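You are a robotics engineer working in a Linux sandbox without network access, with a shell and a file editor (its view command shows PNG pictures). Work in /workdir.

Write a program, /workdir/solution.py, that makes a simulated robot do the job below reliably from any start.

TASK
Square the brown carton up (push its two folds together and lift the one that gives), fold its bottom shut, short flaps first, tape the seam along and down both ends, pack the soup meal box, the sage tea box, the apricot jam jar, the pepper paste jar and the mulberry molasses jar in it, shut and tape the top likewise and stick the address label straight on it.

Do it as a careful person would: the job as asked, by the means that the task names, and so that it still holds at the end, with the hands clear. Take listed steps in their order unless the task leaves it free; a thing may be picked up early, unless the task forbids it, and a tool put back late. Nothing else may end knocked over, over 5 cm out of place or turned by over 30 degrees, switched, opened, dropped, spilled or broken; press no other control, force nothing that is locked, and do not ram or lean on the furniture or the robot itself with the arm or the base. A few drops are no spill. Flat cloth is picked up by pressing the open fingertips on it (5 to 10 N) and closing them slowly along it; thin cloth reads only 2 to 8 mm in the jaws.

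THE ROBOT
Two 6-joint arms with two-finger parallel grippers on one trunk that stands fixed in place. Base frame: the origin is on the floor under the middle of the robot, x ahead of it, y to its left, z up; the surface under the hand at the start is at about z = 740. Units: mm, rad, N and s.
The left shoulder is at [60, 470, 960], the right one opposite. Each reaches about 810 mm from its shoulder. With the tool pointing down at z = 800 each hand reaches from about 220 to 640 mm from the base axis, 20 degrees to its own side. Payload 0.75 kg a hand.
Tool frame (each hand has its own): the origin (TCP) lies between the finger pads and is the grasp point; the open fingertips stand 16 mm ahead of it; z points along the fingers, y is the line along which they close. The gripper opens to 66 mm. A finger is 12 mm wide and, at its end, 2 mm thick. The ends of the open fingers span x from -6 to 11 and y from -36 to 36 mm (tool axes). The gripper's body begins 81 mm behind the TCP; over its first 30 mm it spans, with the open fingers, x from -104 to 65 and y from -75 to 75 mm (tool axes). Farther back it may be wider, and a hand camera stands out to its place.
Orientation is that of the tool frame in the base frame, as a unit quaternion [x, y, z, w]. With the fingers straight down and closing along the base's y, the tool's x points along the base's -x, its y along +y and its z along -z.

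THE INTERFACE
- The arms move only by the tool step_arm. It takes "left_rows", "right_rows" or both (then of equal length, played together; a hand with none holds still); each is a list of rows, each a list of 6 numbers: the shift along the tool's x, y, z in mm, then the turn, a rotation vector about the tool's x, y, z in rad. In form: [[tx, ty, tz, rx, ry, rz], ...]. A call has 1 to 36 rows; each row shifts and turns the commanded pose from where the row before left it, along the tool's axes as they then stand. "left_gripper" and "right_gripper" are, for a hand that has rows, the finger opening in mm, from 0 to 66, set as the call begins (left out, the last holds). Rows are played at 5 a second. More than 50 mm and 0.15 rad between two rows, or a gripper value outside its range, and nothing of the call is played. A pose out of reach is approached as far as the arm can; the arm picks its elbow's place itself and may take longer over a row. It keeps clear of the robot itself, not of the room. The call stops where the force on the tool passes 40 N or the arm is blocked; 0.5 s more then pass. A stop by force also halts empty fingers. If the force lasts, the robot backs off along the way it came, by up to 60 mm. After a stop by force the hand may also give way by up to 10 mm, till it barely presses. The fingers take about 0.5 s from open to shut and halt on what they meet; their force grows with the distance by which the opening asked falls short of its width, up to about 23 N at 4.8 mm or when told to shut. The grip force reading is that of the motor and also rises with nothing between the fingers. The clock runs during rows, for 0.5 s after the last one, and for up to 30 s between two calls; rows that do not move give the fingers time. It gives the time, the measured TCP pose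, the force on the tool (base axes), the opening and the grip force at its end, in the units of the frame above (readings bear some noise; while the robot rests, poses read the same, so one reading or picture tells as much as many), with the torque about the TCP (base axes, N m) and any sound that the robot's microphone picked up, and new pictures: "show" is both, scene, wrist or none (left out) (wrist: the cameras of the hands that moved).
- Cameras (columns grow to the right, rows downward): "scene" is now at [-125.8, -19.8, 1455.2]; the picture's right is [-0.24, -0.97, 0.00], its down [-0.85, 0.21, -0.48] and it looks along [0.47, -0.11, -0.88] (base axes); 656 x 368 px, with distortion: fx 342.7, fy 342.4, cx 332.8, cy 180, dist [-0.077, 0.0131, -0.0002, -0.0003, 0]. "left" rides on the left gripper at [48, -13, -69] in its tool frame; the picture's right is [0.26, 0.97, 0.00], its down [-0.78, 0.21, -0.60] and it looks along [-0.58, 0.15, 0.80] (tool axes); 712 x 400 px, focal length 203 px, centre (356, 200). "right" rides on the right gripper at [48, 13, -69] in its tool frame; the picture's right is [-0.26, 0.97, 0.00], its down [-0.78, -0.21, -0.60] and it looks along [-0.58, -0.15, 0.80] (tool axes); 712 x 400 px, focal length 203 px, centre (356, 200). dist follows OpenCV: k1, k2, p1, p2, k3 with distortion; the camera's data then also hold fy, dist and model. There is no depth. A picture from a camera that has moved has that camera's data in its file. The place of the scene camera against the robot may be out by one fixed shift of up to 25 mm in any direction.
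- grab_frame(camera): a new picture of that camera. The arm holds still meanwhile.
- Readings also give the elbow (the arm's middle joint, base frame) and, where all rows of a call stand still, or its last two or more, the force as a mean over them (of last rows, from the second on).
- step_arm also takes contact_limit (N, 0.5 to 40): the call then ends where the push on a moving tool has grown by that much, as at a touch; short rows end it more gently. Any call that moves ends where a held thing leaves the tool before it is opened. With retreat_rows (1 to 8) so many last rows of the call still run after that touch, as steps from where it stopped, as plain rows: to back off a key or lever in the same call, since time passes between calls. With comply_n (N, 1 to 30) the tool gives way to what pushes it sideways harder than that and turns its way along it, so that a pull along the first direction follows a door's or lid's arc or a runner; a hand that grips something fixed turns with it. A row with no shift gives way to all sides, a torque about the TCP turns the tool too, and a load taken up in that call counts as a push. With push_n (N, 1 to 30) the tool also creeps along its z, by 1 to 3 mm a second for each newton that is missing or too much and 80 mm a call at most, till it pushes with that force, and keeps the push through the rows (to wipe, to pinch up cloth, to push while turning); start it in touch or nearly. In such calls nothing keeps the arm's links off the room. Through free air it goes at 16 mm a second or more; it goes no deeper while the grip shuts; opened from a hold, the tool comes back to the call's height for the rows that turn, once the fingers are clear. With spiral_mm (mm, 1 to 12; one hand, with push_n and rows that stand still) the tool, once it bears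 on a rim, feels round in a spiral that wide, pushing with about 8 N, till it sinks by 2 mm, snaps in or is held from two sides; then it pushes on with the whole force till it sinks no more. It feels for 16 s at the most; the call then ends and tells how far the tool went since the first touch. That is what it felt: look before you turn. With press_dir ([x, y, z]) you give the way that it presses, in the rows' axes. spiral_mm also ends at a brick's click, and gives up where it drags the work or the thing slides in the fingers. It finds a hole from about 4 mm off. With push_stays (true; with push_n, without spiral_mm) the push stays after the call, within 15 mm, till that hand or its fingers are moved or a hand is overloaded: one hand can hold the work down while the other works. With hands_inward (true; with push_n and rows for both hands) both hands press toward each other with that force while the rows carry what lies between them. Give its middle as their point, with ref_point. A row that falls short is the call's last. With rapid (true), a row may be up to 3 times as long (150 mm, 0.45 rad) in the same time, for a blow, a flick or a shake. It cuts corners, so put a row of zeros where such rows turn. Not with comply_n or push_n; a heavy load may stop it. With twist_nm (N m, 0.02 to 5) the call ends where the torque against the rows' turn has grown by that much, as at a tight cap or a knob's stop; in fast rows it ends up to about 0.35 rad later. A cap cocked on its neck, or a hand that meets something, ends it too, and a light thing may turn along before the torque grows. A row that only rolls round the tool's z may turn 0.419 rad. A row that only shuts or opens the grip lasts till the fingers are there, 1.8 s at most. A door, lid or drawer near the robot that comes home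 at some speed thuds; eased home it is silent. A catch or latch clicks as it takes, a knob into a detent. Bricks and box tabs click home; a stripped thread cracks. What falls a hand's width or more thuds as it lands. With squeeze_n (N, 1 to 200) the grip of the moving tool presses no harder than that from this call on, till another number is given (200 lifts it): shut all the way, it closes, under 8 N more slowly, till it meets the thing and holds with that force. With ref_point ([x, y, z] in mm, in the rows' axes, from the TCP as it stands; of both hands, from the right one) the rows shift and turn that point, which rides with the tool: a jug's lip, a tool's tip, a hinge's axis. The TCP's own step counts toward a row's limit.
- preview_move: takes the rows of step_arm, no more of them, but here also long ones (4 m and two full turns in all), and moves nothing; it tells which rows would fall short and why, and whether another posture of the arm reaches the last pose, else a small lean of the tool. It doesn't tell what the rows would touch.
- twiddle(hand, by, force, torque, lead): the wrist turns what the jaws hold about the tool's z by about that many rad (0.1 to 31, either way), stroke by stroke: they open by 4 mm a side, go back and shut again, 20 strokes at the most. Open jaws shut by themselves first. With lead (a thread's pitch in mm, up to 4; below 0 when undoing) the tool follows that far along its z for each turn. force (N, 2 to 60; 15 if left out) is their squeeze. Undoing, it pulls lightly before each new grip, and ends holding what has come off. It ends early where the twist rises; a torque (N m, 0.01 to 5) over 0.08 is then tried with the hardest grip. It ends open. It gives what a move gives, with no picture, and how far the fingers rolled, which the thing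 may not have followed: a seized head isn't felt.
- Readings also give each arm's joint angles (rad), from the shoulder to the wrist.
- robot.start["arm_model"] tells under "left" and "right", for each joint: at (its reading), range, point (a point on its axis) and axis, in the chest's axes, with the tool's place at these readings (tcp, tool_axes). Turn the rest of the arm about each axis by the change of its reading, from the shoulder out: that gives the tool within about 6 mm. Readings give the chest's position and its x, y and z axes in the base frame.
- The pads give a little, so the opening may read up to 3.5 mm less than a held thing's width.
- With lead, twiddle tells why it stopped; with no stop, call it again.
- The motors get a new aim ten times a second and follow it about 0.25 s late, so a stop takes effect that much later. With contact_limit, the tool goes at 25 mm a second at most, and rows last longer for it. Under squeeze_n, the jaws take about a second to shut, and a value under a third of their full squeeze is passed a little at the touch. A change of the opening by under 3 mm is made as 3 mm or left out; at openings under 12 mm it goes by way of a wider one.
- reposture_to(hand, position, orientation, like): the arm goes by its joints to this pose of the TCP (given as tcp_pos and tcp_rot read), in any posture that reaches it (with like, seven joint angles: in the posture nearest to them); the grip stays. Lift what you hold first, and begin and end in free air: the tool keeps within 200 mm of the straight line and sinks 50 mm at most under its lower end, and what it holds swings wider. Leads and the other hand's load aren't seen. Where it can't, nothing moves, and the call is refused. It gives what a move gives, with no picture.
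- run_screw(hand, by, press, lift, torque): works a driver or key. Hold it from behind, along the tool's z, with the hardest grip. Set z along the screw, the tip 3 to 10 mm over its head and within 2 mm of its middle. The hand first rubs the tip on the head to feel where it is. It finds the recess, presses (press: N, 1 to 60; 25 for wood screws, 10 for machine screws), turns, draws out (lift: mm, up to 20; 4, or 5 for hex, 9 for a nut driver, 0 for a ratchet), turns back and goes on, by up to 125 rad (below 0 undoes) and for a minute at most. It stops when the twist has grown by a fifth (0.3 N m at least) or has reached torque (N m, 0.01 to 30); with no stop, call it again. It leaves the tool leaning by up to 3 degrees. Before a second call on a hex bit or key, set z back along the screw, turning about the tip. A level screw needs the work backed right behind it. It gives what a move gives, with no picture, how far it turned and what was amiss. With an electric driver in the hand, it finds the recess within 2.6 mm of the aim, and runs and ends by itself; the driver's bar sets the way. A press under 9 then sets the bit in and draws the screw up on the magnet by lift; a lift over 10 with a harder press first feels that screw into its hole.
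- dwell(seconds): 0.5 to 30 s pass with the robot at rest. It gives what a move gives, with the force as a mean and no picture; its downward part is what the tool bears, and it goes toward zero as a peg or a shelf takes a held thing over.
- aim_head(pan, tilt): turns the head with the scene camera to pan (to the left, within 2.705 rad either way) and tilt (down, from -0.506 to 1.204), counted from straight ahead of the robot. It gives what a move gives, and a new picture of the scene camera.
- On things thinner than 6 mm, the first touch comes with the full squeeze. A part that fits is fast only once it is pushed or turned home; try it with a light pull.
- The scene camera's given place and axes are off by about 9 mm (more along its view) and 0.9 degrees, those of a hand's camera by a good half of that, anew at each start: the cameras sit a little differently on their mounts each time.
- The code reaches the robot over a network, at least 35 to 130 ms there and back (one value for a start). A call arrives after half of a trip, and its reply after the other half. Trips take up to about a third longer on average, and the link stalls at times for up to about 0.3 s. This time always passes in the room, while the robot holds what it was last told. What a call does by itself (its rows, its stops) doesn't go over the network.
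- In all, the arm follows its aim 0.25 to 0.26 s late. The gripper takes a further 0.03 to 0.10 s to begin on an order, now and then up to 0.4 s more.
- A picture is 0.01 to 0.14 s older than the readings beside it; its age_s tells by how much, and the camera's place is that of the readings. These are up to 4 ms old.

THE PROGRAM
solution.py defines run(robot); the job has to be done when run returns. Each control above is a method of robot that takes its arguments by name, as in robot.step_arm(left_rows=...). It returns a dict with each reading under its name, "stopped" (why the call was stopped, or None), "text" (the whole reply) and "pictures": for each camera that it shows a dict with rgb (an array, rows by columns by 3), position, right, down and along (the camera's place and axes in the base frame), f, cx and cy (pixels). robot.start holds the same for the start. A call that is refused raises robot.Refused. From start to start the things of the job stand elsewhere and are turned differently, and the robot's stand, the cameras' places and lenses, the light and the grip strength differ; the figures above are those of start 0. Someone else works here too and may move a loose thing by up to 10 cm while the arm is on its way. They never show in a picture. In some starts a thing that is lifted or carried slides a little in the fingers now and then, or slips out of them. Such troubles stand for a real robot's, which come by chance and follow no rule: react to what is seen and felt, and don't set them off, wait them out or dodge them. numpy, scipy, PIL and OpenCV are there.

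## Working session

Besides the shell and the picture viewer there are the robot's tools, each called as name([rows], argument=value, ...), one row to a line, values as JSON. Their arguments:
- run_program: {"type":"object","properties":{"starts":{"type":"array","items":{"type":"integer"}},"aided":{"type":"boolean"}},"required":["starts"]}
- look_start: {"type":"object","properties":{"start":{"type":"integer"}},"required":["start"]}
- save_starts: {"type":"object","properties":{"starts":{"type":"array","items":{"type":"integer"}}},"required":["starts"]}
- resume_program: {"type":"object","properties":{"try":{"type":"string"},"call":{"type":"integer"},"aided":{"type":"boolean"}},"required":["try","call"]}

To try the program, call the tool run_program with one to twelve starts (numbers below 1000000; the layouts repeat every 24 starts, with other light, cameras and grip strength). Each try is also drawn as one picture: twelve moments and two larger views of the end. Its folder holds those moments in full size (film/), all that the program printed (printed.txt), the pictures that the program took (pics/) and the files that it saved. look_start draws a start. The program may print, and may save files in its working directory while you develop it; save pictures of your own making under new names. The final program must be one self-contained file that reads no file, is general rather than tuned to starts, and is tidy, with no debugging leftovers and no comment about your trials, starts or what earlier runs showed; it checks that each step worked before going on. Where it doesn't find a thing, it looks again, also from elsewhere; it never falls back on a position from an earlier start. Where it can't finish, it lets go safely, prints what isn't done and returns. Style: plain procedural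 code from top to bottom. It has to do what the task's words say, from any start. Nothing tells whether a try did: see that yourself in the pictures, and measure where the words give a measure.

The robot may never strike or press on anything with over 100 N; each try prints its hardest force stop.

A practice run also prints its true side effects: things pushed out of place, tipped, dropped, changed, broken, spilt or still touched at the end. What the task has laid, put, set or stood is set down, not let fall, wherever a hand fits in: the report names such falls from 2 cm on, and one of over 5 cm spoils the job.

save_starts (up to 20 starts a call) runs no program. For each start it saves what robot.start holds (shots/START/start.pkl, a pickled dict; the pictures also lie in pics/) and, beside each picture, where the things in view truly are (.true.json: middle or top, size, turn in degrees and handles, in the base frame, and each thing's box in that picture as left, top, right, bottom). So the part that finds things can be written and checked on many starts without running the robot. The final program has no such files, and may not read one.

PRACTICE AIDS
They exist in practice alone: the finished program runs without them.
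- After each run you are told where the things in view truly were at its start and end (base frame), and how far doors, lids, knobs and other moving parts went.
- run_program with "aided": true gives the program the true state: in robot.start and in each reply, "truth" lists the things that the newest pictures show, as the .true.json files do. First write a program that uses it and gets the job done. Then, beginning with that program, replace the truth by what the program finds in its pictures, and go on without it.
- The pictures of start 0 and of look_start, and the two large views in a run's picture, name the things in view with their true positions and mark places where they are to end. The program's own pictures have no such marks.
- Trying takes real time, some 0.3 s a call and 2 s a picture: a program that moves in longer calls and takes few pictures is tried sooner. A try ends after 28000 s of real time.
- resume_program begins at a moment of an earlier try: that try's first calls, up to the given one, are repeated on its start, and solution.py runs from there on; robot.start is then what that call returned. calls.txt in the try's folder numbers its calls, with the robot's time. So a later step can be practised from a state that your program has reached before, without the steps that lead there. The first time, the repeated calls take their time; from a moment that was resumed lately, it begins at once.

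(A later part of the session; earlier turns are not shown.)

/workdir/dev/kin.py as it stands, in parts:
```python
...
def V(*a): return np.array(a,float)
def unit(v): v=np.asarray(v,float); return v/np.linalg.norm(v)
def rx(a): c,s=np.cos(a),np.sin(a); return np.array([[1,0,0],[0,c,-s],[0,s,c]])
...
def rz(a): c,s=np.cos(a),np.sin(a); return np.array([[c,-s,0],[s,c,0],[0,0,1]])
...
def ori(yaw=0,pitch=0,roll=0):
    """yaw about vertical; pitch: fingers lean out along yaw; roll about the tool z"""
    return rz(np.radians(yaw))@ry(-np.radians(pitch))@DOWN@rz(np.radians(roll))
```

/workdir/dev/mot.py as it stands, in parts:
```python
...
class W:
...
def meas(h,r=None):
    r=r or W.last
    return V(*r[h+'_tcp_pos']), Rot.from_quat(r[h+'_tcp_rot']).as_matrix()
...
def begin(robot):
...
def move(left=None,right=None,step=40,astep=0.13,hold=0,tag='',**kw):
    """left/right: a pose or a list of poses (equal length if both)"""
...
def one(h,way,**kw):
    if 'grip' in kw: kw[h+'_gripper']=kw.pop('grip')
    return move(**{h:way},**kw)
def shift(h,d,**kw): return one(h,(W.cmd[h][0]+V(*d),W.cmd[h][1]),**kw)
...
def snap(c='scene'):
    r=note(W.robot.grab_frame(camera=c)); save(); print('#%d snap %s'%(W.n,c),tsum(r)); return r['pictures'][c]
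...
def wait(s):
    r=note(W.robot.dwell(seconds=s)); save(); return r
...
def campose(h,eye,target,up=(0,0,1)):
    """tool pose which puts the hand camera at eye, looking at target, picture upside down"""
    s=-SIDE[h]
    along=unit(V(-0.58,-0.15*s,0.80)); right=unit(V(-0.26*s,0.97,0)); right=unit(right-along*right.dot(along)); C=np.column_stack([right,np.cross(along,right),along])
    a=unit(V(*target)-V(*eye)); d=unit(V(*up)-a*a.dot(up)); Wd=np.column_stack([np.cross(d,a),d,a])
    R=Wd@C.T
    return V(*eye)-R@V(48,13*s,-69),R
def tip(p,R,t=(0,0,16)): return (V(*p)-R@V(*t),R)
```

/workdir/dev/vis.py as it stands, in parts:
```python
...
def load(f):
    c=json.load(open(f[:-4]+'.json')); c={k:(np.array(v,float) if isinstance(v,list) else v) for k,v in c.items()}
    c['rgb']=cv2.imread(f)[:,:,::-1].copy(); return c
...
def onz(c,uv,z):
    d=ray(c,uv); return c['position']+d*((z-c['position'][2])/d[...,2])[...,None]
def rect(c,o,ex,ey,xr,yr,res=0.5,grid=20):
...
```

run_program(starts=[0], aided=true)

```text
start 0: the program ran to its end; ended at 32 s after 14 calls; force stops 0; side effects: pc gun is still touched; picture: runs/010_start0/film.png
truly, at the start (base frame, mm): brown carton middle [395.0, -225.0, 742.0], turned -90.0 degrees; soup meal box middle [424.0, 32.0, 754.0], turned -46.0 degrees; brown carton inside top [350.0, -225.0, 818.0], turned -90.0 degrees; sage tea box middle [385.0, 181.0, 753.0], turned 118.0 degrees; apricot jam jar middle [268.0, 204.0, 770.0], turned 156.0 degrees; pepper paste jar middle [531.0, 94.0, 770.0], turned 77.0 degrees; mulberry molasses jar middle [290.0, 120.0, 770.0], turned -90.0 degrees; address label middle [520.0, -15.0, 815.0], turned -90.0 degrees; brown carton left bottom flap middle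 [310.0, -190.0, 748.0], turned to 0.0 degrees (shut 90.0, open 0.0); brown carton left wall middle [395.0, -190.0, 748.0], turned to 2.0 degrees (shut 90.0, open 0.0); brown carton front bottom flap middle [306.0, -225.0, 742.0], turned to 0.0 degrees (shut 90.0, open 0.0); brown carton left top flap middle [480.0, -190.0, 748.0], turned to 0.0 degrees (shut 90.0, open 0.0); brown carton front top flap middle [484.0, -225.0, 742.0], turned to 0.0 degrees (shut 90.0, open 0.0); label feeder middle [546.0, -15.0, 777.0], turned -90.0 degrees; brown carton back bottom flap middle [306.0, -375.0, 751.0], turned to 0.0 degrees (shut 90.0, open 0.0); brown carton back wall middle [395.0, -375.0, 751.0], turned to 178.0 degrees (shut 90.0, open 0.0)
truly, at the end (base frame, mm): brown carton middle [395.0, -225.0, 742.0], turned -90.0 degrees; soup meal box middle [424.0, 32.0, 754.0], turned -46.0 degrees; brown carton inside top [350.0, -225.0, 818.0], turned -90.0 degrees; sage tea box middle [385.0, 181.0, 753.0], turned 118.0 degrees; apricot jam jar middle [268.0, 204.0, 770.0], turned 156.0 degrees; pepper paste jar middle [531.0, 94.0, 770.0], turned 77.0 degrees; mulberry molasses jar middle [290.0, 120.0, 770.0], turned -90.0 degrees; address label middle [520.0, -15.0, 815.0], turned -90.0 degrees; red tape gun middle [428.0, -314.0, 987.0], turned -1.0 degrees; label feeder middle [546.0, -15.0, 777.0], turned -90.0 degrees; brown carton left bottom flap middle [310.0, -190.0, 748.0], turned to 0.0 degrees (shut 90.0, open 0.0); brown carton back wall middle [395.0, -375.0, 751.0], turned to 178.0 degrees (shut 90.0, open 0.0); brown carton left wall middle [395.0, -190.0, 748.0], turned to 2.0 degrees (shut 90.0, open 0.0); brown carton back top flap middle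 [484.0, -375.0, 751.0], turned to 0.0 degrees (shut 90.0, open 0.0); brown carton back bottom flap middle [306.0, -375.0, 751.0], turned to 0.0 degrees (shut 90.0, open 0.0); brown carton front bottom flap middle [306.0, -225.0, 742.0], turned to 0.0 degrees (shut 90.0, open 0.0)
truly, parts that move: brown carton left bottom flap turns from 90 (shut) to 0 (open) degrees: 0 at the start, 0 to 0 on the way, 0 at the end; brown carton left wall turns from 90 (shut) to 0 (open) degrees: 2 at the start, 2 to 2 on the way, 2 at the end; brown carton front bottom flap turns from 90 (shut) to 0 (open) degrees: 0 at the start, 0 to 0 on the way, 0 at the end; brown carton left top flap turns from 90 (shut) to 0 (open) degrees: 0 at the start, 0 to 0 on the way, 0 at the end; brown carton front top flap turns from 90 (shut) to 0 (open) degrees: 0 at the start, 0 to 0 on the way, 0 at the end; brown carton back bottom flap turns from 90 (shut) to 0 (open) degrees: 0 at the start, 0 to 0 on the way, 0 at the end; brown carton back wall turns from 90 (shut) to 0 (open) degrees: 178 at the start, 178 to 178 on the way, 178 at the end; brown carton back top flap turns from 90 (shut) to 0 (open) degrees: 0 at the start, 0 to 0 on the way, 0 at the end
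#1  l [303 101 928] e[ 3  1 -2] [0 0 1] F[ 4 -6  0] w66 r [ 317 -632  883] e[-3  7 -6] [2 0 0] F[-5  3  0] w66 
#2 head C[395, -225, 742] y-90 t0 backwall=178 gun[414, -606, 769] y10 t0 leftwall=2
#3  r [ 321 -636  798] e[ 1  4 -1] [1 0 0] F[ 1 -1  2] w66 
#4  r [ 323 -637  768] e[ 4  7 -1] [1 0 0] F[2 0 3] w66 
#5  r [ 322 -637  767] e[ 3  7 -2] [1 0 0] F[1 0 5] w22 C[395, -225, 742] y-90 t0 backwall=178 gun[414, -605, 769] y9 t0 rightwall=2
   gun handle in tool [-2.7 -0.7 -2.2] dir [-98.5  17.    1.4] [740.0, 798.0] T [0.23, 0.09, 0.02] w 22.0
#6  r [ 344 -632  868] e[ -7   6 -15] [2 2 0] F[-1  0 -7] w22 C[395, -225, 742] y-90 t0 backwall=178 gun[432, -600, 828] y10 t24 rightwall=2
   gun handle in tool [-7.  -0.7  2.2] dir [-90.8  15.6  39. ] [737.0, 920.0] T [-0.1, 0.09, 0.06] w 22.0
#7  r [ 433 -620  963] e[ -7   2 -10] [1 1 0] F[-7  2 -4] w22 C[395, -225, 742] y-90 t0 backwall=178 gun[494, -592, 877] y10 t55 rightwall=2
   gun handle in tool [-11.   -1.1   8.7] dir [-57.3  16.7  80.3] [734.0, 1021.0] T [-0.09, 0.12, 0.05] w 22.0
#8  r [ 513 -607  990] e[ -6   1 -12] [1 1 0] F[-10   2  -6] w22 C[395, -225, 742] y-90 t0 backwall=178 gun[553, -583, 890] y11 t69 leftwall=2
   gun handle in tool [-11.4  -1.1  13.1] dir [-36.2  15.9  91.8] [735.0, 1044.0] T [-0.14, 0.15, 0.02] w 22.0
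#9  r [ 515 -608 1060] e[ -3   1 -12] [1 1 0] F[-12   4  -9] w22 C[395, -225, 742] y-90 t0 gun[546, -584, 955] y14 t76 leftwall=2
   gun handle in tool [-11.2  -1.6  15. ] dir [-26.8  17.3  94.8] [798.0, 1112.0] T [-0.11, 0.15, 0.07] w 22.0
#10  r [ 401 -332 1088] e[  1  -2 -12] [0 2 0] F[ 5  1 -5] w22 C[395, -225, 742] y-90 t0 backwall=178 gun[434, -314, 982] y1 t76 leftwall=2
   gun handle in tool [-11.3   1.   14.3] dir [-26.4  17.6  94.8] [825.0, 1138.0] T [-0.05, 0.09, 0.03] w 22.0
#11 snap left C[395, -225, 742] y-90 t0 backwall=178 gun[434, -314, 982] y0 t76 leftwall=2
#12  r [ 398 -434 1076] e[-2 -4 -4] [0 0 0] F[ 1  1 -1] w22 C[395, -225, 742] y-90 t0 backwall=178 gun[432, -345, 1016] y71 t82 leftwall=2
   gun handle in tool [-10.9  -1.9  15.5] dir [-24.4  15.1  95.8] [866.0, 1167.0] T [-0.62, 0.2, -0.06] w 22.0
#13 snap left C[395, -225, 742] y-90 t0 backwall=178 gun[432, -344, 1017] y71 t82 leftwall=2
#14  r [ 397 -332 1093] e[-3 -2 -7] [1 1 0] F[-7 -2 -9] w22 C[395, -225, 742] y-90 t0 backwall=178 gun[428, -313, 987] y-1 t77 leftwall=2
   gun handle in tool [-10.4   1.3  15.1] dir [-24.   17.   95.6] [831.0, 1143.0] T [-0.03, 0.13, 0.09] w 22.0
```

```bash
cd /workdir; ./m 010 2 1 010s 010r 011l 012s 013l 012r
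```

```text
(no output)
```

View /workdir/tmp/m.png

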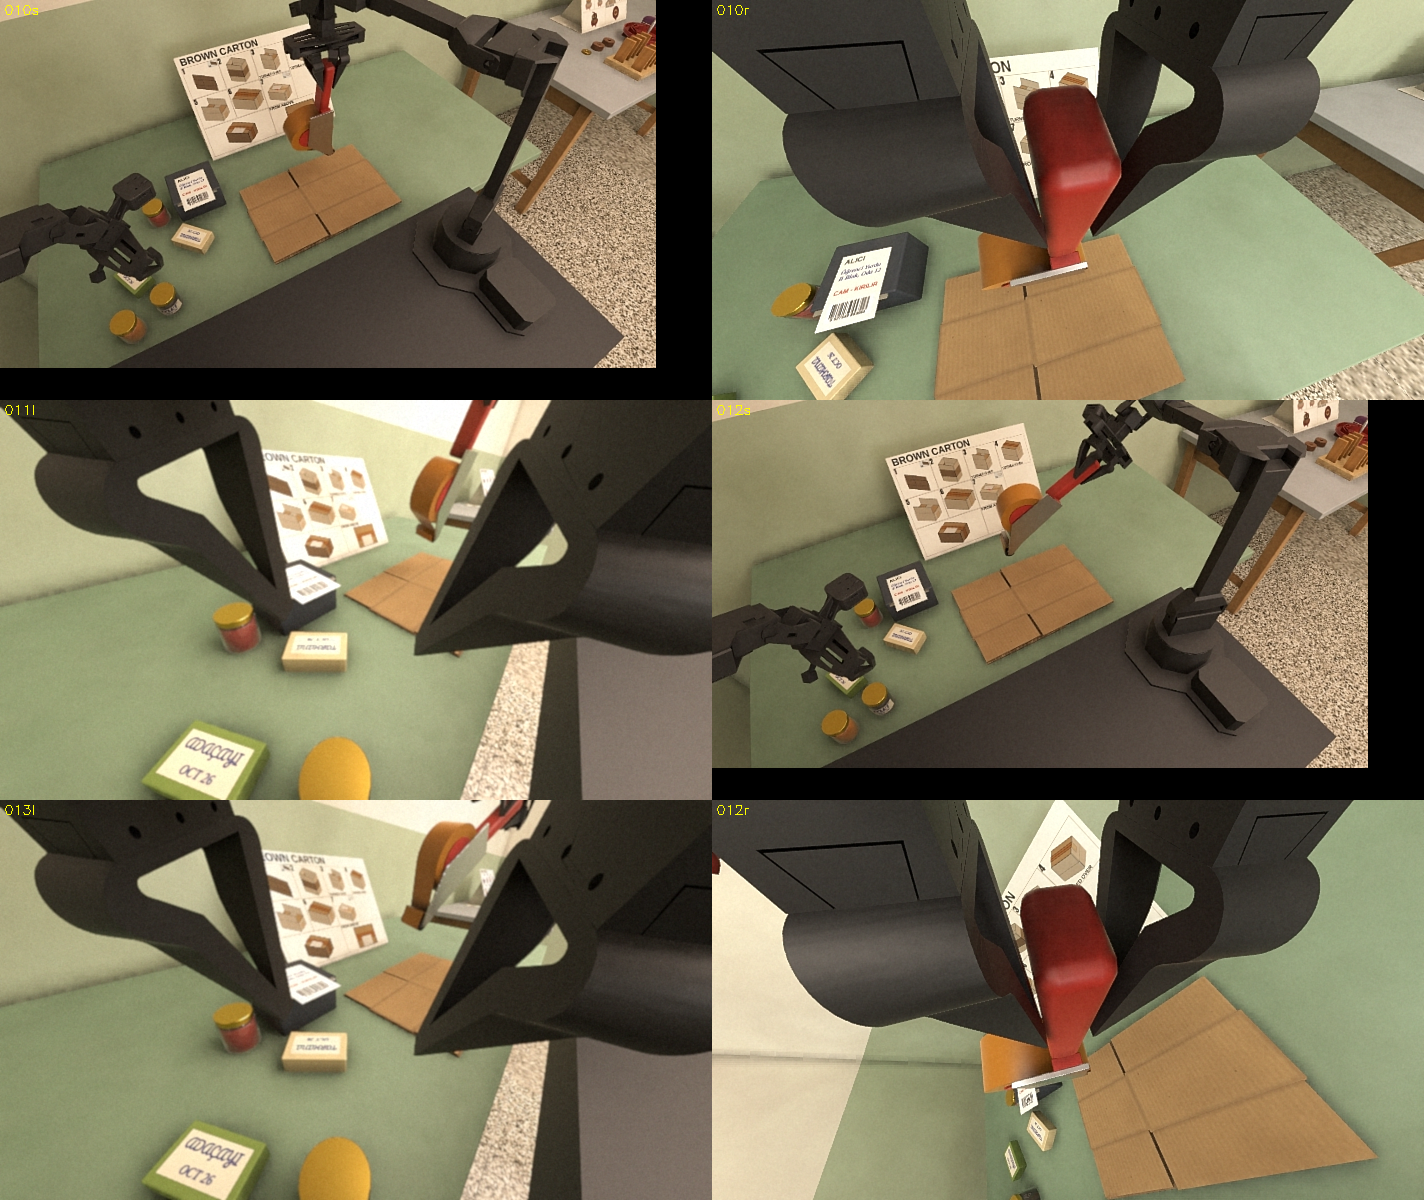

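```bash
cd /workdir; cat >> dev/mot.py <<'EOF'
def gun_truth():
    """gun frame at the roller's centre, in the tool, from the truth"""
    t=W.truth['red tape gun']; p,R=meas('right')
    hc=R.T@(V(*t['handles'][0])-p); d=unit(R.T@(V(*t['centre'])-V(*t['handles'][0])))
    y=V(0,1,0); z=unit(np.cross(d,y)); n=np.cross(z,d); a=np.arctan2(17,90.7)
    x=d*np.cos(a)-n*np.sin(a); G=np.column_stack([x,np.cross(z,x),z])
    return hc+G@V(232,-33.5,0),G
def gunpose(roller,lean,yaw=0):
    o,G=W.memo['gun']
    Gw=rz(np.radians(yaw))@rx(np.radians(lean))@np.column_stack([V(0,0,-1),V(0,1,0),V(1,0,0)])
    R=Gw@G.T
    return V(*roller)-R@o,R
def roller():
    p,R=meas('right'); return p+R@W.memo['gun'][0]
EOF
cat > solution.py <<'EOF'
import sys; sys.path.insert(0,'/workdir/dev')
from mot import *
def run(robot):
    begin(robot); W.nogun=False
    W.memo['gun']=gun_truth(); print(W.memo['gun'])
    def g(p,lean,**kw):
        one('right',gunpose(p,lean),astep=0.06,**kw); print('     roller',roller(),W.last['right_ft_torque'],W.last.get('sound'))
    move(left=campose('left',[300,-40,860],[395,-300,760]))
    g([395,-200,820],20,step=20,show='scene')
    for z in (785,775,765,755,745): g([395,-200,z],20,step=5)
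    snap('left')
    for y in (-230,-280,-340): g([395,y,748],20,step=8,show='scene')
    snap('left')
    g([395,-360,790],20,step=8,show='scene'); snap('left')
    g([395,-400,840],20,step=8,show='scene'); snap('left')
EOF
```

```text
(no output)
```

resume_program(try="010_start0", call=14, aided=true)

```text
start 0: the program ran to its end; ended at 52 s after 16 calls; force stops 0; side effects: pc gun is still touched; picture: runs/011_start0/film.png
truly, at the start (base frame, mm): brown carton middle [395.0, -225.0, 742.0], turned -90.0 degrees; soup meal box middle [424.0, 32.0, 754.0], turned -46.0 degrees; brown carton inside top [350.0, -225.0, 818.0], turned -90.0 degrees; sage tea box middle [385.0, 181.0, 753.0], turned 118.0 degrees; apricot jam jar middle [268.0, 204.0, 770.0], turned 156.0 degrees; pepper paste jar middle [531.0, 94.0, 770.0], turned 77.0 degrees; mulberry molasses jar middle [290.0, 120.0, 770.0], turned -90.0 degrees; address label middle [520.0, -15.0, 815.0], turned -90.0 degrees; brown carton left bottom flap middle [310.0, -190.0, 748.0], turned to 0.0 degrees (shut 90.0, open 0.0); brown carton left wall middle [395.0, -190.0, 748.0], turned to 2.0 degrees (shut 90.0, open 0.0); brown carton front bottom flap middle [306.0, -225.0, 742.0], turned to 0.0 degrees (shut 90.0, open 0.0); brown carton left top flap middle [480.0, -190.0, 748.0], turned to 0.0 degrees (shut 90.0, open 0.0); brown carton front top flap middle [484.0, -225.0, 742.0], turned to 0.0 degrees (shut 90.0, open 0.0); label feeder middle [546.0, -15.0, 777.0], turned -90.0 degrees; brown carton back bottom flap middle [306.0, -375.0, 751.0], turned to 0.0 degrees (shut 90.0, open 0.0); brown carton back wall middle [395.0, -375.0, 751.0], turned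 to 178.0 degrees (shut 90.0, open 0.0)
truly, at the end (base frame, mm): brown carton middle [395.0, -225.0, 742.0], turned -90.0 degrees; soup meal box middle [424.0, 32.0, 754.0], turned -46.0 degrees; brown carton inside top [350.0, -225.0, 818.0], turned -90.0 degrees; sage tea box middle [385.0, 181.0, 753.0], turned 118.0 degrees; apricot jam jar middle [268.0, 204.0, 770.0], turned 156.0 degrees; pepper paste jar middle [531.0, 94.0, 770.0], turned 77.0 degrees; mulberry molasses jar middle [290.0, 120.0, 770.0], turned -90.0 degrees; address label middle [520.0, -15.0, 815.0], turned -90.0 degrees; brown carton left bottom flap middle [310.0, -190.0, 748.0], turned to 0.0 degrees (shut 90.0, open 0.0); brown carton left wall middle [395.0, -190.0, 748.0], turned to 2.0 degrees (shut 90.0, open 0.0); red tape gun middle [394.0, -401.0, 977.0], turned 89.0 degrees; brown carton front bottom flap middle [306.0, -225.0, 742.0], turned to 0.0 degrees (shut 90.0, open 0.0); brown carton left top flap middle [480.0, -190.0, 748.0], turned to 0.0 degrees (shut 90.0, open 0.0); brown carton front top flap middle [484.0, -225.0, 742.0], turned to 0.0 degrees (shut 90.0, open 0.0); label feeder middle [546.0, -15.0, 777.0], turned -90.0 degrees; brown carton back bottom flap middle [306.0, -375.0, 751.0], turned to 0.0 degrees (shut 90.0, open 0.0)
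truly, parts that move: brown carton left bottom flap turns from 90 (shut) to 0 (open) degrees: 0 at the start, 0 to 0 on the way, 0 at the end; brown carton left wall turns from 90 (shut) to 0 (open) degrees: 2 at the start, 2 to 2 on the way, 2 at the end; brown carton front bottom flap turns from 90 (shut) to 0 (open) degrees: 0 at the start, 0 to 0 on the way, 0 at the end; brown carton left top flap turns from 90 (shut) to 0 (open) degrees: 0 at the start, 0 to 0 on the way, 0 at the end; brown carton front top flap turns from 90 (shut) to 0 (open) degrees: 0 at the start, 0 to 0 on the way, 0 at the end; brown carton back bottom flap turns from 90 (shut) to 0 (open) degrees: 0 at the start, 0 to 0 on the way, 0 at the end; brown carton back wall turns from 90 (shut) to 0 (open) degrees: 178 at the start, 178 to 178 on the way, 178 at the end; brown carton back top flap turns from 90 (shut) to 0 (open) degrees: 0 at the start, 0 to 0 on the way, 0 at the end
resumed from /workdir/runs/010_start0/st/0014.pkl
(array([-66.9, -35.5, 239.8]), array([[-0.2, -0. , -1. ],
       [-0. ,  1. ,  0. ],
       [ 1. ,  0. , -0.2]]))
#15  l [ 330 -111  829] e[ 2  4 -1] [1 0 1] F[-4  9  1] w66 
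#16  r [ 388 -257 1064] e[-1 -2 -1] [0 0 0] F[ 0  1 -1] w22 C[395, -225, 742] y-90 t0 gun[394, -202, 965] y91 t91 leftwall=2
     roller [ 394.1 -203.   818.6] [-0.41, 0.1, -0.01] None
#17  r [ 388 -256 1030] e[ 0 -1  0] [0 0 0] F[ 0  0 -2] w22 
     roller [ 394.1 -201.1  784.5] [-0.34, 0.08, -0.03] None
#18  r [ 387 -258 1019] e[-1 -2 -1] [0 0 0] F[ 1  1 -1] w22 
     roller [ 393.1 -202.6  774.1] [-0.36, 0.11, -0.02] None
#19  r [ 388 -256 1011] e[-1 -1  0] [0 0 0] F[2 1 2] w22 
     roller [ 394.9 -199.5  765.8] [-0.23, 0.01, -0.02] None
#20  r [ 388 -254 1008] e[0 2 7] [ 2 -1  0] F[ 3  0 10] w22 
     roller [ 397.7 -191.6  764.1] [0.26, 0.04, -0.03] None
#21  r [ 389 -253 1002] e[ 0  3 12] [ 2 -1  0] F[ 2  0 12] w22 
     roller [ 399.8 -188.6  758.9] [0.42, 0.02, 0.01] None
#22 snap left C[395, -225, 742] y-90 t0 gun[397, -189, 910] y88 t90 leftwall=2
#23  r [ 388 -278  997] e[0 8 4] [2 0 0] F[5 4 6] w23 C[395, -225, 742] y-90 t0 backwall=178 gun[396, -210, 910] y90 t90 leftwall=2
     roller [ 395.9 -213.1  754.4] [0.86, -0.24, -0.18] None
#24  r [ 389 -325  998] e[ 0 10  5] [3 0 0] F[6 3 7] w23 C[395, -225, 742] y-90 t0 backwall=178 gun[397, -256, 911] y89 t90 leftwall=2
     roller [ 396.8 -258.3  756. ] [1.04, -0.19, -0.14] None
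#25  r [ 390 -386  999] e[1 9 6] [ 3 -1  0] F[5 2 8] w23 C[395, -225, 742] y-90 t0 backwall=178 gun[398, -317, 912] y89 t90 leftwall=2
     roller [ 398.9 -318.3  756.9] [1.17, -0.16, -0.16] None
#26 snap left C[395, -225, 742] y-90 t0 backwall=178 gun[398, -317, 912] y89 t90 leftwall=2
#27  r [ 386 -415 1024] e[ -3   0 -11] [1 2 0] F[ 0  1 -8] w22 C[395, -225, 742] y-90 t0 gun[393, -359, 927] y90 t90 leftwall=2
     roller [ 384.3 -356.5  779.5] [-0.2, -0.09, 0.02] None
#28 snap left C[395, -225, 742] y-90 t0 gun[393, -359, 927] y90 t90 leftwall=2
#29  r [ 386 -457 1074] e[ -2  -1 -12] [1 2 0] F[ 0  1 -7] w22 C[395, -225, 742] y-90 t0 gun[394, -401, 976] y89 t91 leftwall=2
     roller [ 385.1 -397.4  829.1] [-0.27, -0.03, -0.09] None
#30 snap left C[395, -225, 742] y-90 t0 gun[394, -401, 977] y89 t91 leftwall=2
```

```bash
cd /workdir; ./m 011 2 1 022l 025s 026l 028l 029s 030l
```

```text
(no output)
```

View /workdir/tmp/m.png

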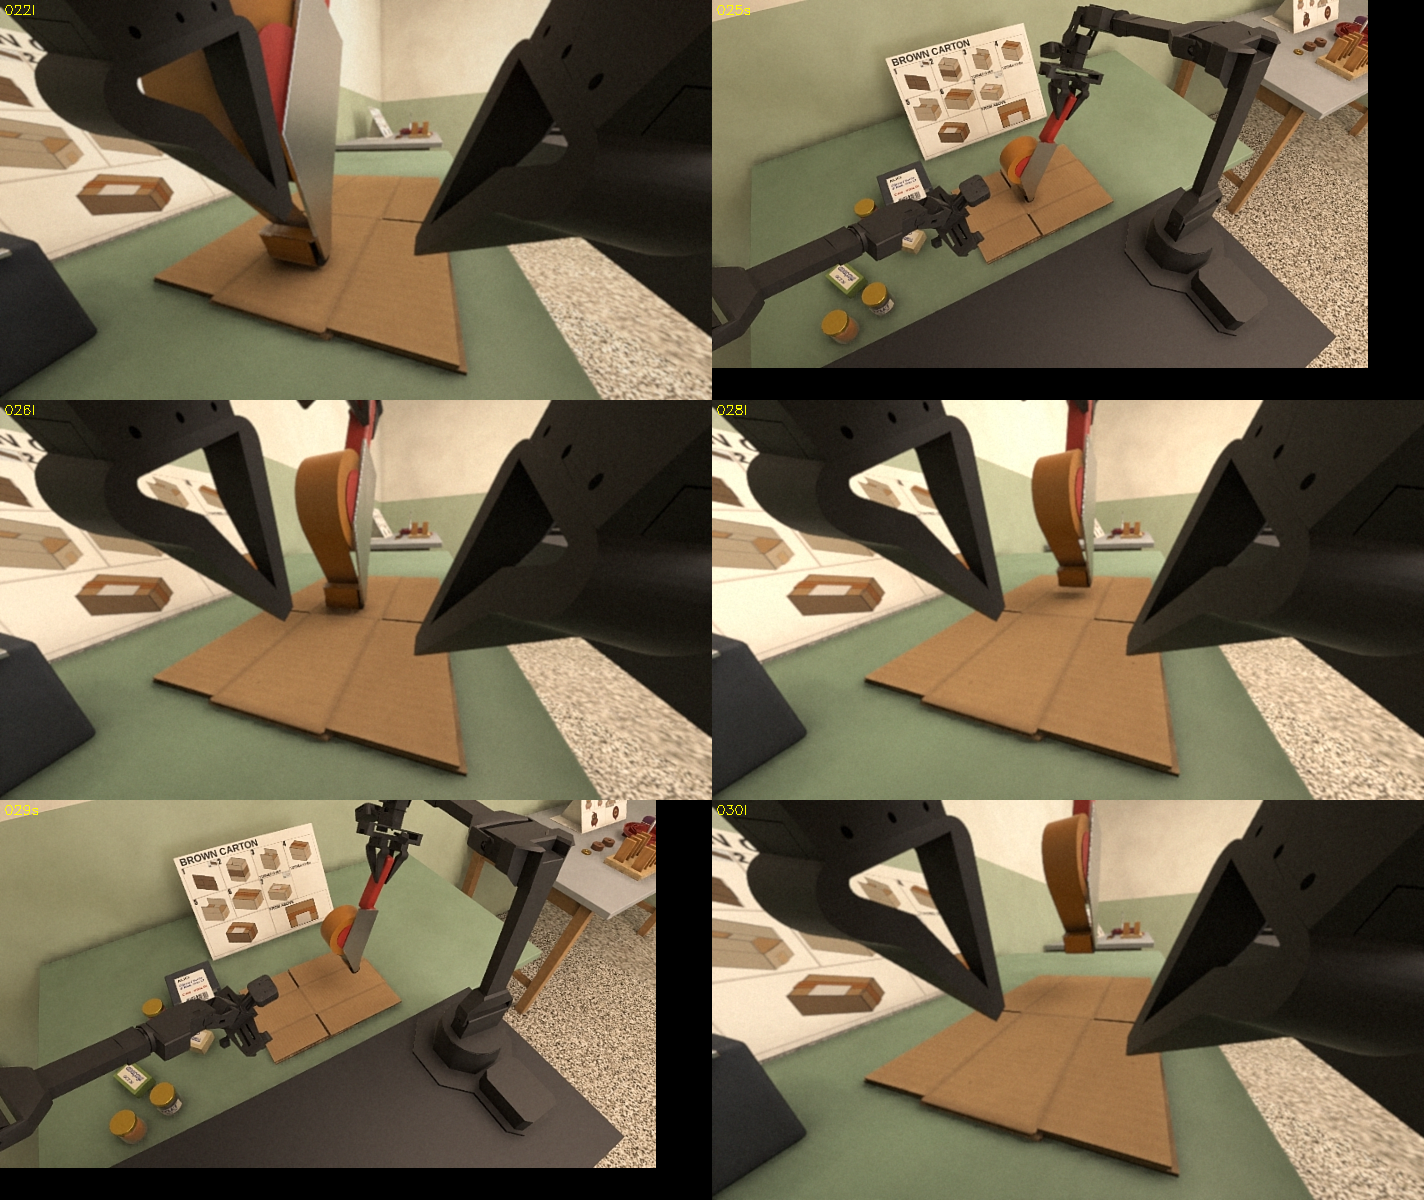

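```bash
cd /workdir; cat > solution.py <<'EOF'
import sys; sys.path.insert(0,'/workdir/dev')
from mot import *
def run(robot):
    begin(robot)
    shift('right',[0,-30,0]); shift('left',[0,30,100]);
    move(left=(V(300,150,950),ori(-60,20)),right=(V(480,-380,1000),ori(0)),right_gripper=0,show='scene')
    t=W.truth['brown carton back top flap']; print(t); pv=V(*t['pivot']); u=unit(V(*t['handles'][0])-pv); 
    def at(a,r=62,d=0,pit=0):
        a=np.radians(a); e=u*np.cos(a)-V(0,0,1)*np.sin(a); n=u*np.sin(a)+V(0,0,1)*np.cos(a)
        return tip(pv+V(0,-20,0)+e*r+n*(3+d),ori(0,pit))
    one('right',at(0,62,40))
    for a in (0,10,20,30): one('right',at(a,pit=-a/2),step=5,show='scene')
    one('right',at(0,62,10),step=10,show='scene')
    for a in (45,60): one('right',at(a,pit=-a/2),step=5,show='scene')
    one('right',at(20,62,10,-20),step=10,show='scene')
    for a in (60,75,90): one('right',at(a,pit=-a/2),step=5,show='scene')
    one('right',at(45,62,10,-30),step=10,show='scene')
    wait(10); snap()
EOF
```

```text
(no output)
```

resume_program(try="008_start0", call=25, aided=true)

```text
start 0: the program ran to its end; ended at 77 s after 18 calls; force stops 0; side effects: none; picture: runs/012_start0/film.png
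truly, at the start (base frame, mm): brown carton middle [395.0, -225.0, 742.0], turned -90.0 degrees; soup meal box middle [424.0, 32.0, 754.0], turned -46.0 degrees; brown carton inside top [350.0, -225.0, 818.0], turned -90.0 degrees; sage tea box middle [385.0, 181.0, 753.0], turned 118.0 degrees; apricot jam jar middle [268.0, 204.0, 770.0], turned 156.0 degrees; pepper paste jar middle [531.0, 94.0, 770.0], turned 77.0 degrees; mulberry molasses jar middle [290.0, 120.0, 770.0], turned -90.0 degrees; address label middle [520.0, -15.0, 815.0], turned -90.0 degrees; brown carton left bottom flap middle [310.0, -190.0, 748.0], turned to 0.0 degrees (shut 90.0, open 0.0); brown carton left wall middle [395.0, -190.0, 748.0], turned to 2.0 degrees (shut 90.0, open 0.0); brown carton front bottom flap middle [306.0, -225.0, 742.0], turned to 0.0 degrees (shut 90.0, open 0.0); brown carton left top flap middle [480.0, -190.0, 748.0], turned to 0.0 degrees (shut 90.0, open 0.0); brown carton front top flap middle [484.0, -225.0, 742.0], turned to 0.0 degrees (shut 90.0, open 0.0); label feeder middle [546.0, -15.0, 777.0], turned -90.0 degrees; brown carton back bottom flap middle [306.0, -375.0, 751.0], turned to 0.0 degrees (shut 90.0, open 0.0); brown carton back wall middle [395.0, -375.0, 751.0], turned to 178.0 degrees (shut 90.0, open 0.0)
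truly, at the end (base frame, mm): brown carton middle [412.0, -184.0, 742.0], turned -91.0 degrees; soup meal box middle [433.0, 39.0, 754.0], turned -48.0 degrees; brown carton inside top [367.0, -183.0, 818.0], turned -91.0 degrees; sage tea box middle [385.0, 181.0, 753.0], turned 118.0 degrees; apricot jam jar middle [268.0, 204.0, 770.0], turned 156.0 degrees; pepper paste jar middle [531.0, 94.0, 770.0], turned 77.0 degrees; mulberry molasses jar middle [290.0, 120.0, 770.0], turned -90.0 degrees; address label middle [520.0, -15.0, 815.0], turned -90.0 degrees; brown carton back top flap middle [497.0, -335.0, 762.0], turned to 0.3 degrees (shut 90.0, open 0.0); brown carton back wall middle [409.0, -333.0, 762.0], turned to 173.7 degrees (shut 90.0, open 0.0); brown carton front top flap middle [501.0, -186.0, 742.0], turned to 0.4 degrees (shut 90.0, open 0.0); brown carton left top flap middle [497.0, -150.0, 754.0], turned to 0.1 degrees (shut 90.0, open 0.0); brown carton back bottom flap middle [320.0, -331.0, 762.0], turned to 0.0 degrees (shut 90.0, open 0.0); brown carton right bottom flap middle [323.0, -367.0, 750.0], turned to -0.0 degrees (shut 90.0, open 0.0); brown carton left wall middle [413.0, -148.0, 754.0], turned to 6.3 degrees (shut 90.0, open 0.0); leaflet middle [769.0, -300.0, 873.0], turned -90.0 degrees
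truly, parts that move: brown carton left bottom flap turns from 90 (shut) to 0 (open) degrees: 0 at the start, 0 to 0 on the way, 0 at the end; brown carton left wall turns from 90 (shut) to 0 (open) degrees: 2 at the start, 2 to 87.1 on the way, 6.3 at the end; brown carton front bottom flap turns from 90 (shut) to 0 (open) degrees: 0 at the start, 0 to 0.4 on the way, 0.4 at the end; brown carton left top flap turns from 90 (shut) to 0 (open) degrees: 0 at the start, 0 to 0.7 on the way, 0.1 at the end; brown carton front top flap turns from 90 (shut) to 0 (open) degrees: 0 at the start, 0 to 1 on the way, 0.4 at the end; brown carton back bottom flap turns from 90 (shut) to 0 (open) degrees: 0 at the start, 0 to 0 on the way, 0 at the end; brown carton back wall turns from 90 (shut) to 0 (open) degrees: 178 at the start, 92.9 to 178 on the way, 173.7 at the end; brown carton right wall turns from 90 (shut) to 0 (open) degrees: 36.4 at the start, 3.9 to 87.1 on the way, 6.3 at the end
resumed from /workdir/runs/008_start0/st/0025.pkl
#26  r [ 400 -395  891] e[ 2  4 -3] [1 1 0] F[ 7  0 -2] w66 
#27  l [384 -64 842] e[  0   2 -11] [1 0 0] F[ 6 -6 -4] w0 
#28  l [298 146 949] e[-2 -4 -1] [0 0 0] F[ 4 -5 -1] w0 r [ 478 -383  999] e[-2 -3 -1] [1 0 0] F[-7 -2 -3] w0 C[420, -191, 742] y-91 t0 backwall=149 frontT=1 rightwall=31
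{'name': 'brown carton back top flap', 'centre': [507.0, -321.0, 823.0], 'handles': [[537.0, -321.0, 823.0]], 'moves': 'turns', 'axis': [0.01, 1.0, 0.0], 'pivot': [469.0, -320.0, 823.0], 'now': 0.0, 'shut_open': [90.0, 0.0]}
#29  r [ 527 -341  882] e[-4  0  0] [1 1 0] F[-8 -2  0] w0 
#30  r [ 533 -338  847] e[2 2 5] [1 0 0] F[2 0 2] w0 C[420, -191, 742] y-91 t0 backwall=149 frontT=1 rightwall=31
#31  r [ 528 -338  831] e[-4  3  0] [1 0 0] F[-8 -2  1] w0 C[419, -190, 742] y-90 t0 backwall=153 rightwall=26
#32  r [ 529 -337  821] e[-2  4  1] [0 0 0] F[-9 -2  2] w0 C[418, -189, 742] y-90 t0 backwall=157 rightwall=22
#33  r [ 527 -337  811] e[-2  4  1] [1 0 0] F[-9 -3  0] w0 C[417, -188, 742] y-90 t0 backwall=161 rightwall=18
#34  r [ 530 -339  844] e[-1  2 -8] [1 1 0] F[ 9  2 -2] w0 C[417, -188, 742] y-90 t0 backwall=163 rightwall=16
#35  r [ 521 -336  796] e[0 4 0] [1 0 0] F[-11  -3   2] w0 C[416, -188, 742] y-89 t0 backwall=167 rightwall=12
#36  r [ 511 -336  786] e[0 5 2] [1 0 0] F[-11  -1   3] w0 C[414, -186, 742] y-90 t0 backwall=171 rightwall=8
#37  r [ 535 -337  820] e[-2  4 -9] [0 1 0] F[ 8  2 -2] w0 C[414, -186, 742] y-90 t0 backwall=169 rightwall=10
#38  r [ 510 -336  787] e[0 4 2] [1 0 0] F[-10  -3   2] w0 C[414, -186, 742] y-90 t0 backwall=171 rightwall=8
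#39  r [ 498 -337  777] e[0 4 1] [1 0 0] F[-12  -4   2] w0 C[413, -185, 742] y-91 t0 backwall=174 rightwall=5
#40  r [ 483 -336  773] e[-1  4  1] [1 0 0] F[-11  -3   3] w0 C[411, -184, 742] y-92 t0 backwall=176 rightwall=3
#41  r [ 523 -336  789] e[ -7   5 -14] [1 2 0] F[ 3  1 -3] w0 C[412, -184, 742] y-91 t0 backwall=173 rightwall=6
#43 snap scene C[412, -184, 742] y-91 t0 backwall=173 rightwall=6
```

```bash
cd /workdir; python3 -c "
import sys,pickle; sys.path.insert(0,'dev')
from vis import *
ims=[]
for i in range(12):
    c=pickle.load(open(f'shots/{i}/start.pkl','rb'))['pictures']['scene']
    im=rect(c,(0,0,740),(0,-1,0),(1,0,0),(-500,900),(100,900),2.5,grid=100)
    cv2.putText(im,str(i),(30,300),0,0.8,(0,255,255),2); ims.append(im)
cv2.imwrite('tmp/a.png',np.vstack([np.hstack(ims[i:i+3]) for i in range(0,12,3)]))
# the stand's plate edge, from two views
for f,uv in (('runs/003_start0/pics/000_scene.png',[(100,237),(400,164)]),):
    c=load(f); print([onz(c,u,z) for u in uv for z in (833,)])
"

```

```text
[array([192. , 373.5, 833. ]), array([ 211.9, -250. ,  833. ])]
```

View /workdir/tmp/a.png

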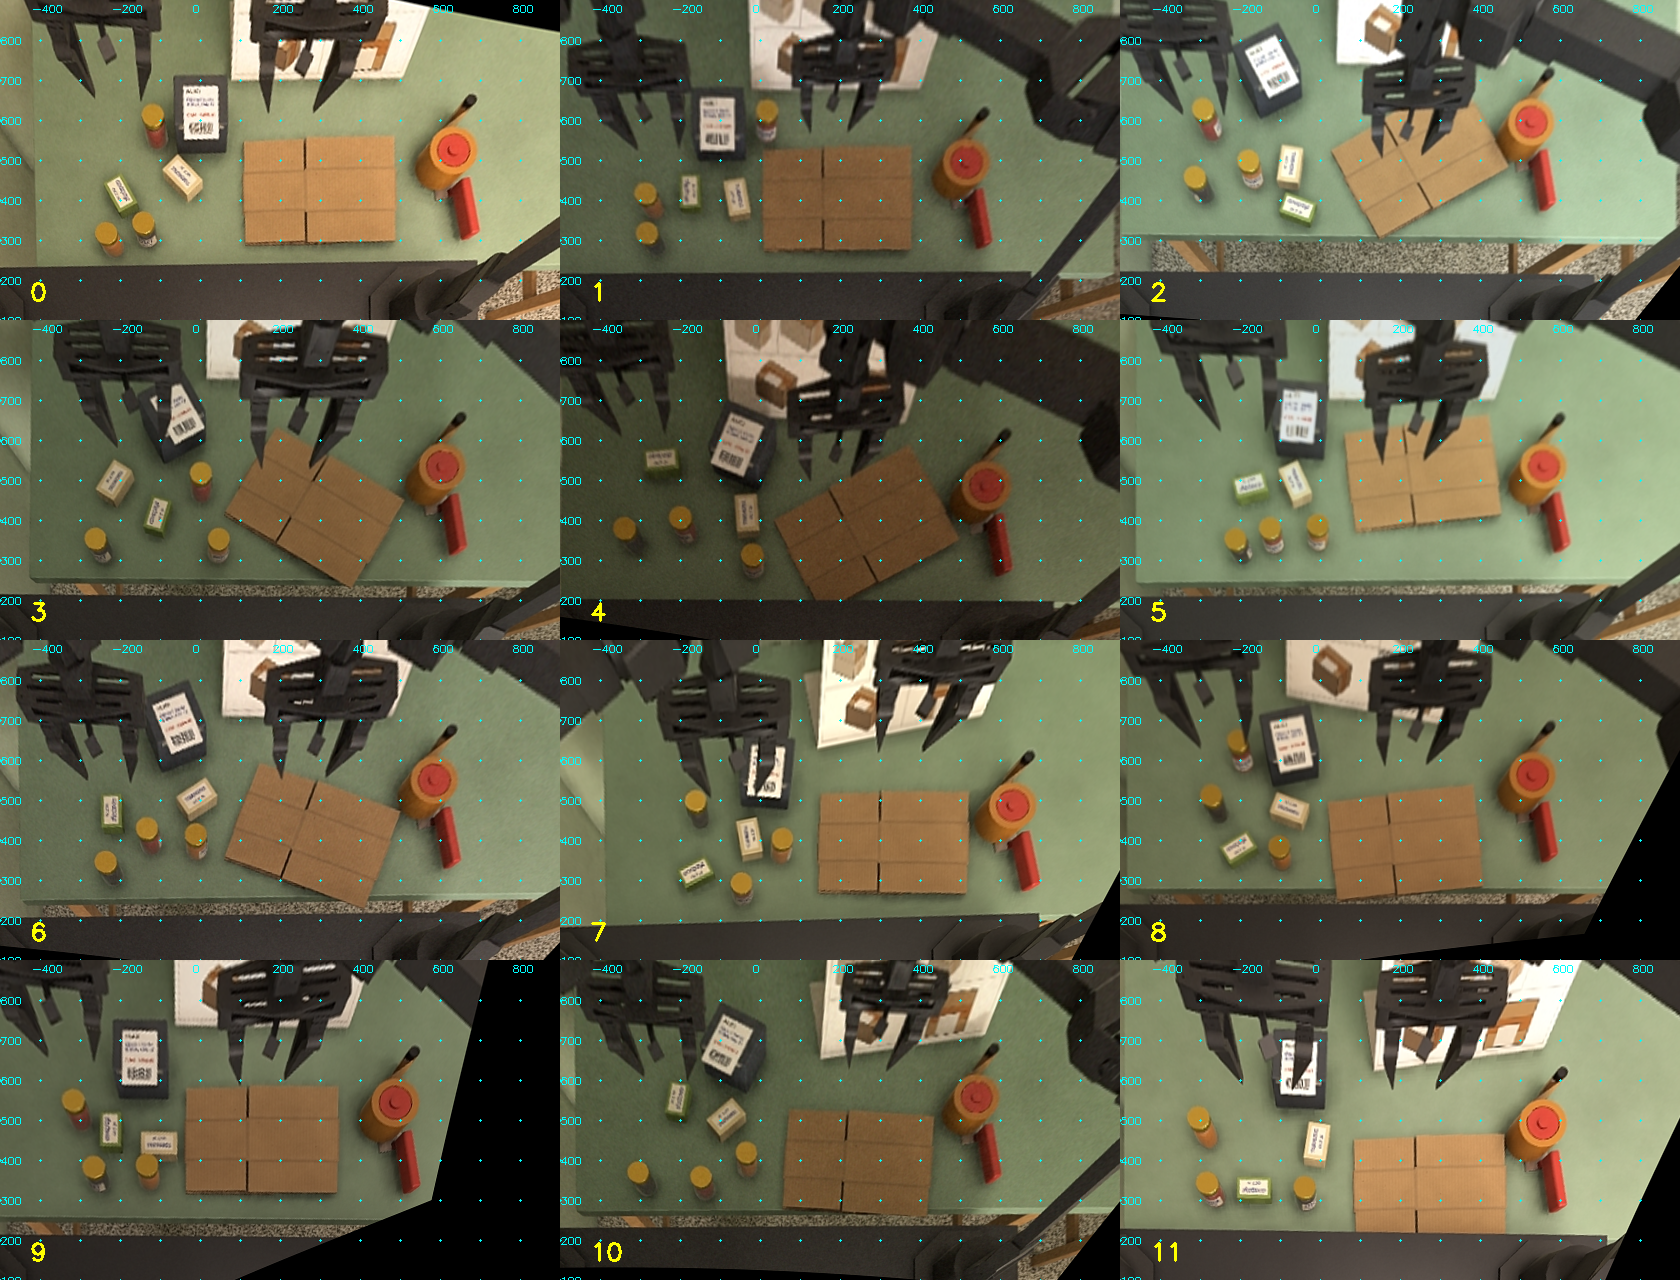

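```bash
cd /workdir; cat > solution.py <<'EOF'
import sys; sys.path.insert(0,'/workdir/dev')
from mot import *
def run(robot):
    begin(robot)
    RR=ori(86,15)
    def at(a,r=125,d=0,R=RR):
        t=np.radians(a); u=V(0,-np.cos(t),np.sin(t)); n=V(0,-np.sin(t),-np.cos(t))
        return tip(V(398,-323,743.5)+u*r+n*(10+d),R)
    one('right',[at(40,140,-10),at(55,135),at(70,135),at(85,135)],step=8,show='scene')
    shift('left',[0,20,40]); one('left',(V(330,100,950),ori(-60,20)),show='scene')
    RR=ori(86,35)
    for a in (95,105,115,125):
        one('right',at(a,135,R=RR),step=5,show='scene')
    one('right',at(100,135,R=RR),step=8,show='scene')
    one('right',at(80,135,20,R=RR),step=8,show='scene')
    one('right',at(80,135,60,R=RR),step=8,show='scene')
    wait(15); snap()
EOF
```

```text
(no output)
```

resume_program(try="007_start0", call=18, aided=true)

```text
start 0: the program ran to its end; ended at 62 s after 12 calls; force stops 0; side effects: none; picture: runs/013_start0/film.png
truly, at the start (base frame, mm): brown carton middle [395.0, -225.0, 742.0], turned -90.0 degrees; soup meal box middle [424.0, 32.0, 754.0], turned -46.0 degrees; brown carton inside top [350.0, -225.0, 818.0], turned -90.0 degrees; sage tea box middle [385.0, 181.0, 753.0], turned 118.0 degrees; apricot jam jar middle [268.0, 204.0, 770.0], turned 156.0 degrees; pepper paste jar middle [531.0, 94.0, 770.0], turned 77.0 degrees; mulberry molasses jar middle [290.0, 120.0, 770.0], turned -90.0 degrees; address label middle [520.0, -15.0, 815.0], turned -90.0 degrees; brown carton left bottom flap middle [310.0, -190.0, 748.0], turned to 0.0 degrees (shut 90.0, open 0.0); brown carton left wall middle [395.0, -190.0, 748.0], turned to 2.0 degrees (shut 90.0, open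 0.0); brown carton front bottom flap middle [306.0, -225.0, 742.0], turned to 0.0 degrees (shut 90.0, open 0.0); brown carton left top flap middle [480.0, -190.0, 748.0], turned to 0.0 degrees (shut 90.0, open 0.0); brown carton front top flap middle [484.0, -225.0, 742.0], turned to 0.0 degrees (shut 90.0, open 0.0); label feeder middle [546.0, -15.0, 777.0], turned -90.0 degrees; brown carton back bottom flap middle [306.0, -375.0, 751.0], turned to 0.0 degrees (shut 90.0, open 0.0); brown carton back wall middle [395.0, -375.0, 751.0], turned to 178.0 degrees (shut 90.0, open 0.0)
truly, at the end (base frame, mm): brown carton middle [402.0, -173.0, 742.0], turned -98.0 degrees; soup meal box middle [433.0, 39.0, 754.0], turned -48.0 degrees; brown carton inside top [358.0, -167.0, 818.0], turned -98.0 degrees; sage tea box middle [385.0, 181.0, 753.0], turned 118.0 degrees; apricot jam jar middle [268.0, 204.0, 770.0], turned 156.0 degrees; pepper paste jar middle [531.0, 94.0, 770.0], turned 77.0 degrees; mulberry molasses jar middle [290.0, 120.0, 770.0], turned -90.0 degrees; address label middle [520.0, -15.0, 815.0], turned -90.0 degrees; brown carton right wall middle [377.0, -348.0, 778.0], turned to 28.8 degrees (shut 90.0, open 0.0); brown carton back wall middle [383.0, -303.0, 818.0], turned to 151.2 degrees (shut 90.0, open 0.0); brown carton right top flap middle [461.0, -360.0, 778.0], turned to 0.4 degrees (shut 90.0, open 0.0); brown carton back top flap middle [471.0, -316.0, 818.0], turned to 0.1 degrees (shut 90.0, open 0.0); brown carton right bottom flap middle [293.0, -336.0, 778.0], turned to -0.0 degrees (shut 90.0, open 0.0); brown carton back bottom flap middle [295.0, -291.0, 818.0], turned to 0.0 degrees (shut 90.0, open 0.0); red tape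 gun middle [414.0, -606.0, 769.0], turned 10.0 degrees; brown carton left bottom flap middle [324.0, -117.0, 781.0], turned to 0.0 degrees (shut 90.0, open 0.0)
truly, parts that move: brown carton left bottom flap turns from 90 (shut) to 0 (open) degrees: 0 at the start, 0 to 0 on the way, 0 at the end; brown carton left wall turns from 90 (shut) to 0 (open) degrees: 2 at the start, 2 to 83.9 on the way, 46 at the end; brown carton front bottom flap turns from 90 (shut) to 0 (open) degrees: 0 at the start, 0 to 0.7 on the way, 0.6 at the end; brown carton left top flap turns from 90 (shut) to 0 (open) degrees: 0 at the start, 0 to 0 on the way, 0 at the end; brown carton front top flap turns from 90 (shut) to 0 (open) degrees: 0 at the start, -1.1 to 1.2 on the way, -1 at the end; brown carton back bottom flap turns from 90 (shut) to 0 (open) degrees: 0 at the start, 0 to 0 on the way, 0 at the end; brown carton back wall turns from 90 (shut) to 0 (open) degrees: 178 at the start, 96.1 to 178 on the way, 151.2 at the end; brown carton right wall turns from 90 (shut) to 0 (open) degrees: 36.4 at the start, 28.8 to 83.9 on the way, 28.8 at the end
resumed from /workdir/runs/007_start0/st/0018.pkl
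#19  r [ 400 -353  897] e[ 2 -4  4] [ 1  0 -1] F[-2 -4  6] w66 C[408, -213, 743] y-93 t1 backwall=96 leftwall=83 rightwall=83
#20  l [386 -72 777] e[  2   4 -16] [1 0 0] F[ 6 -8 -6] w0 
#21  l [329  97 946] e[-1 -3 -4] [ 0  0 -1] F[ 4 -5 -2] w0 C[407, -180, 744] y-94 t1 backwall=110 frontT=1 leftwall=69 rightwall=69
#22  r [ 400 -328  895] e[3 2 3] [0 0 0] F[0 0 3] w66 C[405, -177, 760] y-96 t10 backwall=115 frontT=1 rightwall=64
#23  r [ 397 -308  891] e[ 0 -1  2] [1 0 0] F[-3 -2  0] w66 C[404, -171, 777] y-97 t19 backwall=123 frontT=1 rightwall=56
#24  r [ 396 -285  885] e[-1 -1  2] [1 0 0] F[-4 -2  0] w66 C[403, -164, 791] y-98 t27 backwall=131 rightwall=48
#25  r [ 399 -272  875] e[ 2 -9  2] [ 0  0 -1] F[-7 -9  5] w66 C[404, -160, 796] y-97 t30 backwall=134 frontT=-1 leftwall=46 rightwall=46
#26  r [ 399 -315  889] e[ 1  3 -2] [1 1 0] F[ 5  2 -2] w66 C[402, -166, 784] y-98 t22 backwall=135 frontT=-1 rightwall=44
#27  r [ 398 -381  887] e[1 4 3] [1 0 0] F[0 1 1] w66 C[402, -172, 757] y-98 t8 backwall=135 rightwall=44
#28  r [ 394 -418  879] e[-4  7  2] [1 0 0] F[-5  1  1] w66 C[402, -173, 742] y-98 t0 backwall=151 rightwall=28
#30 snap scene C[402, -173, 742] y-98 t0 backwall=151 rightwall=28
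```

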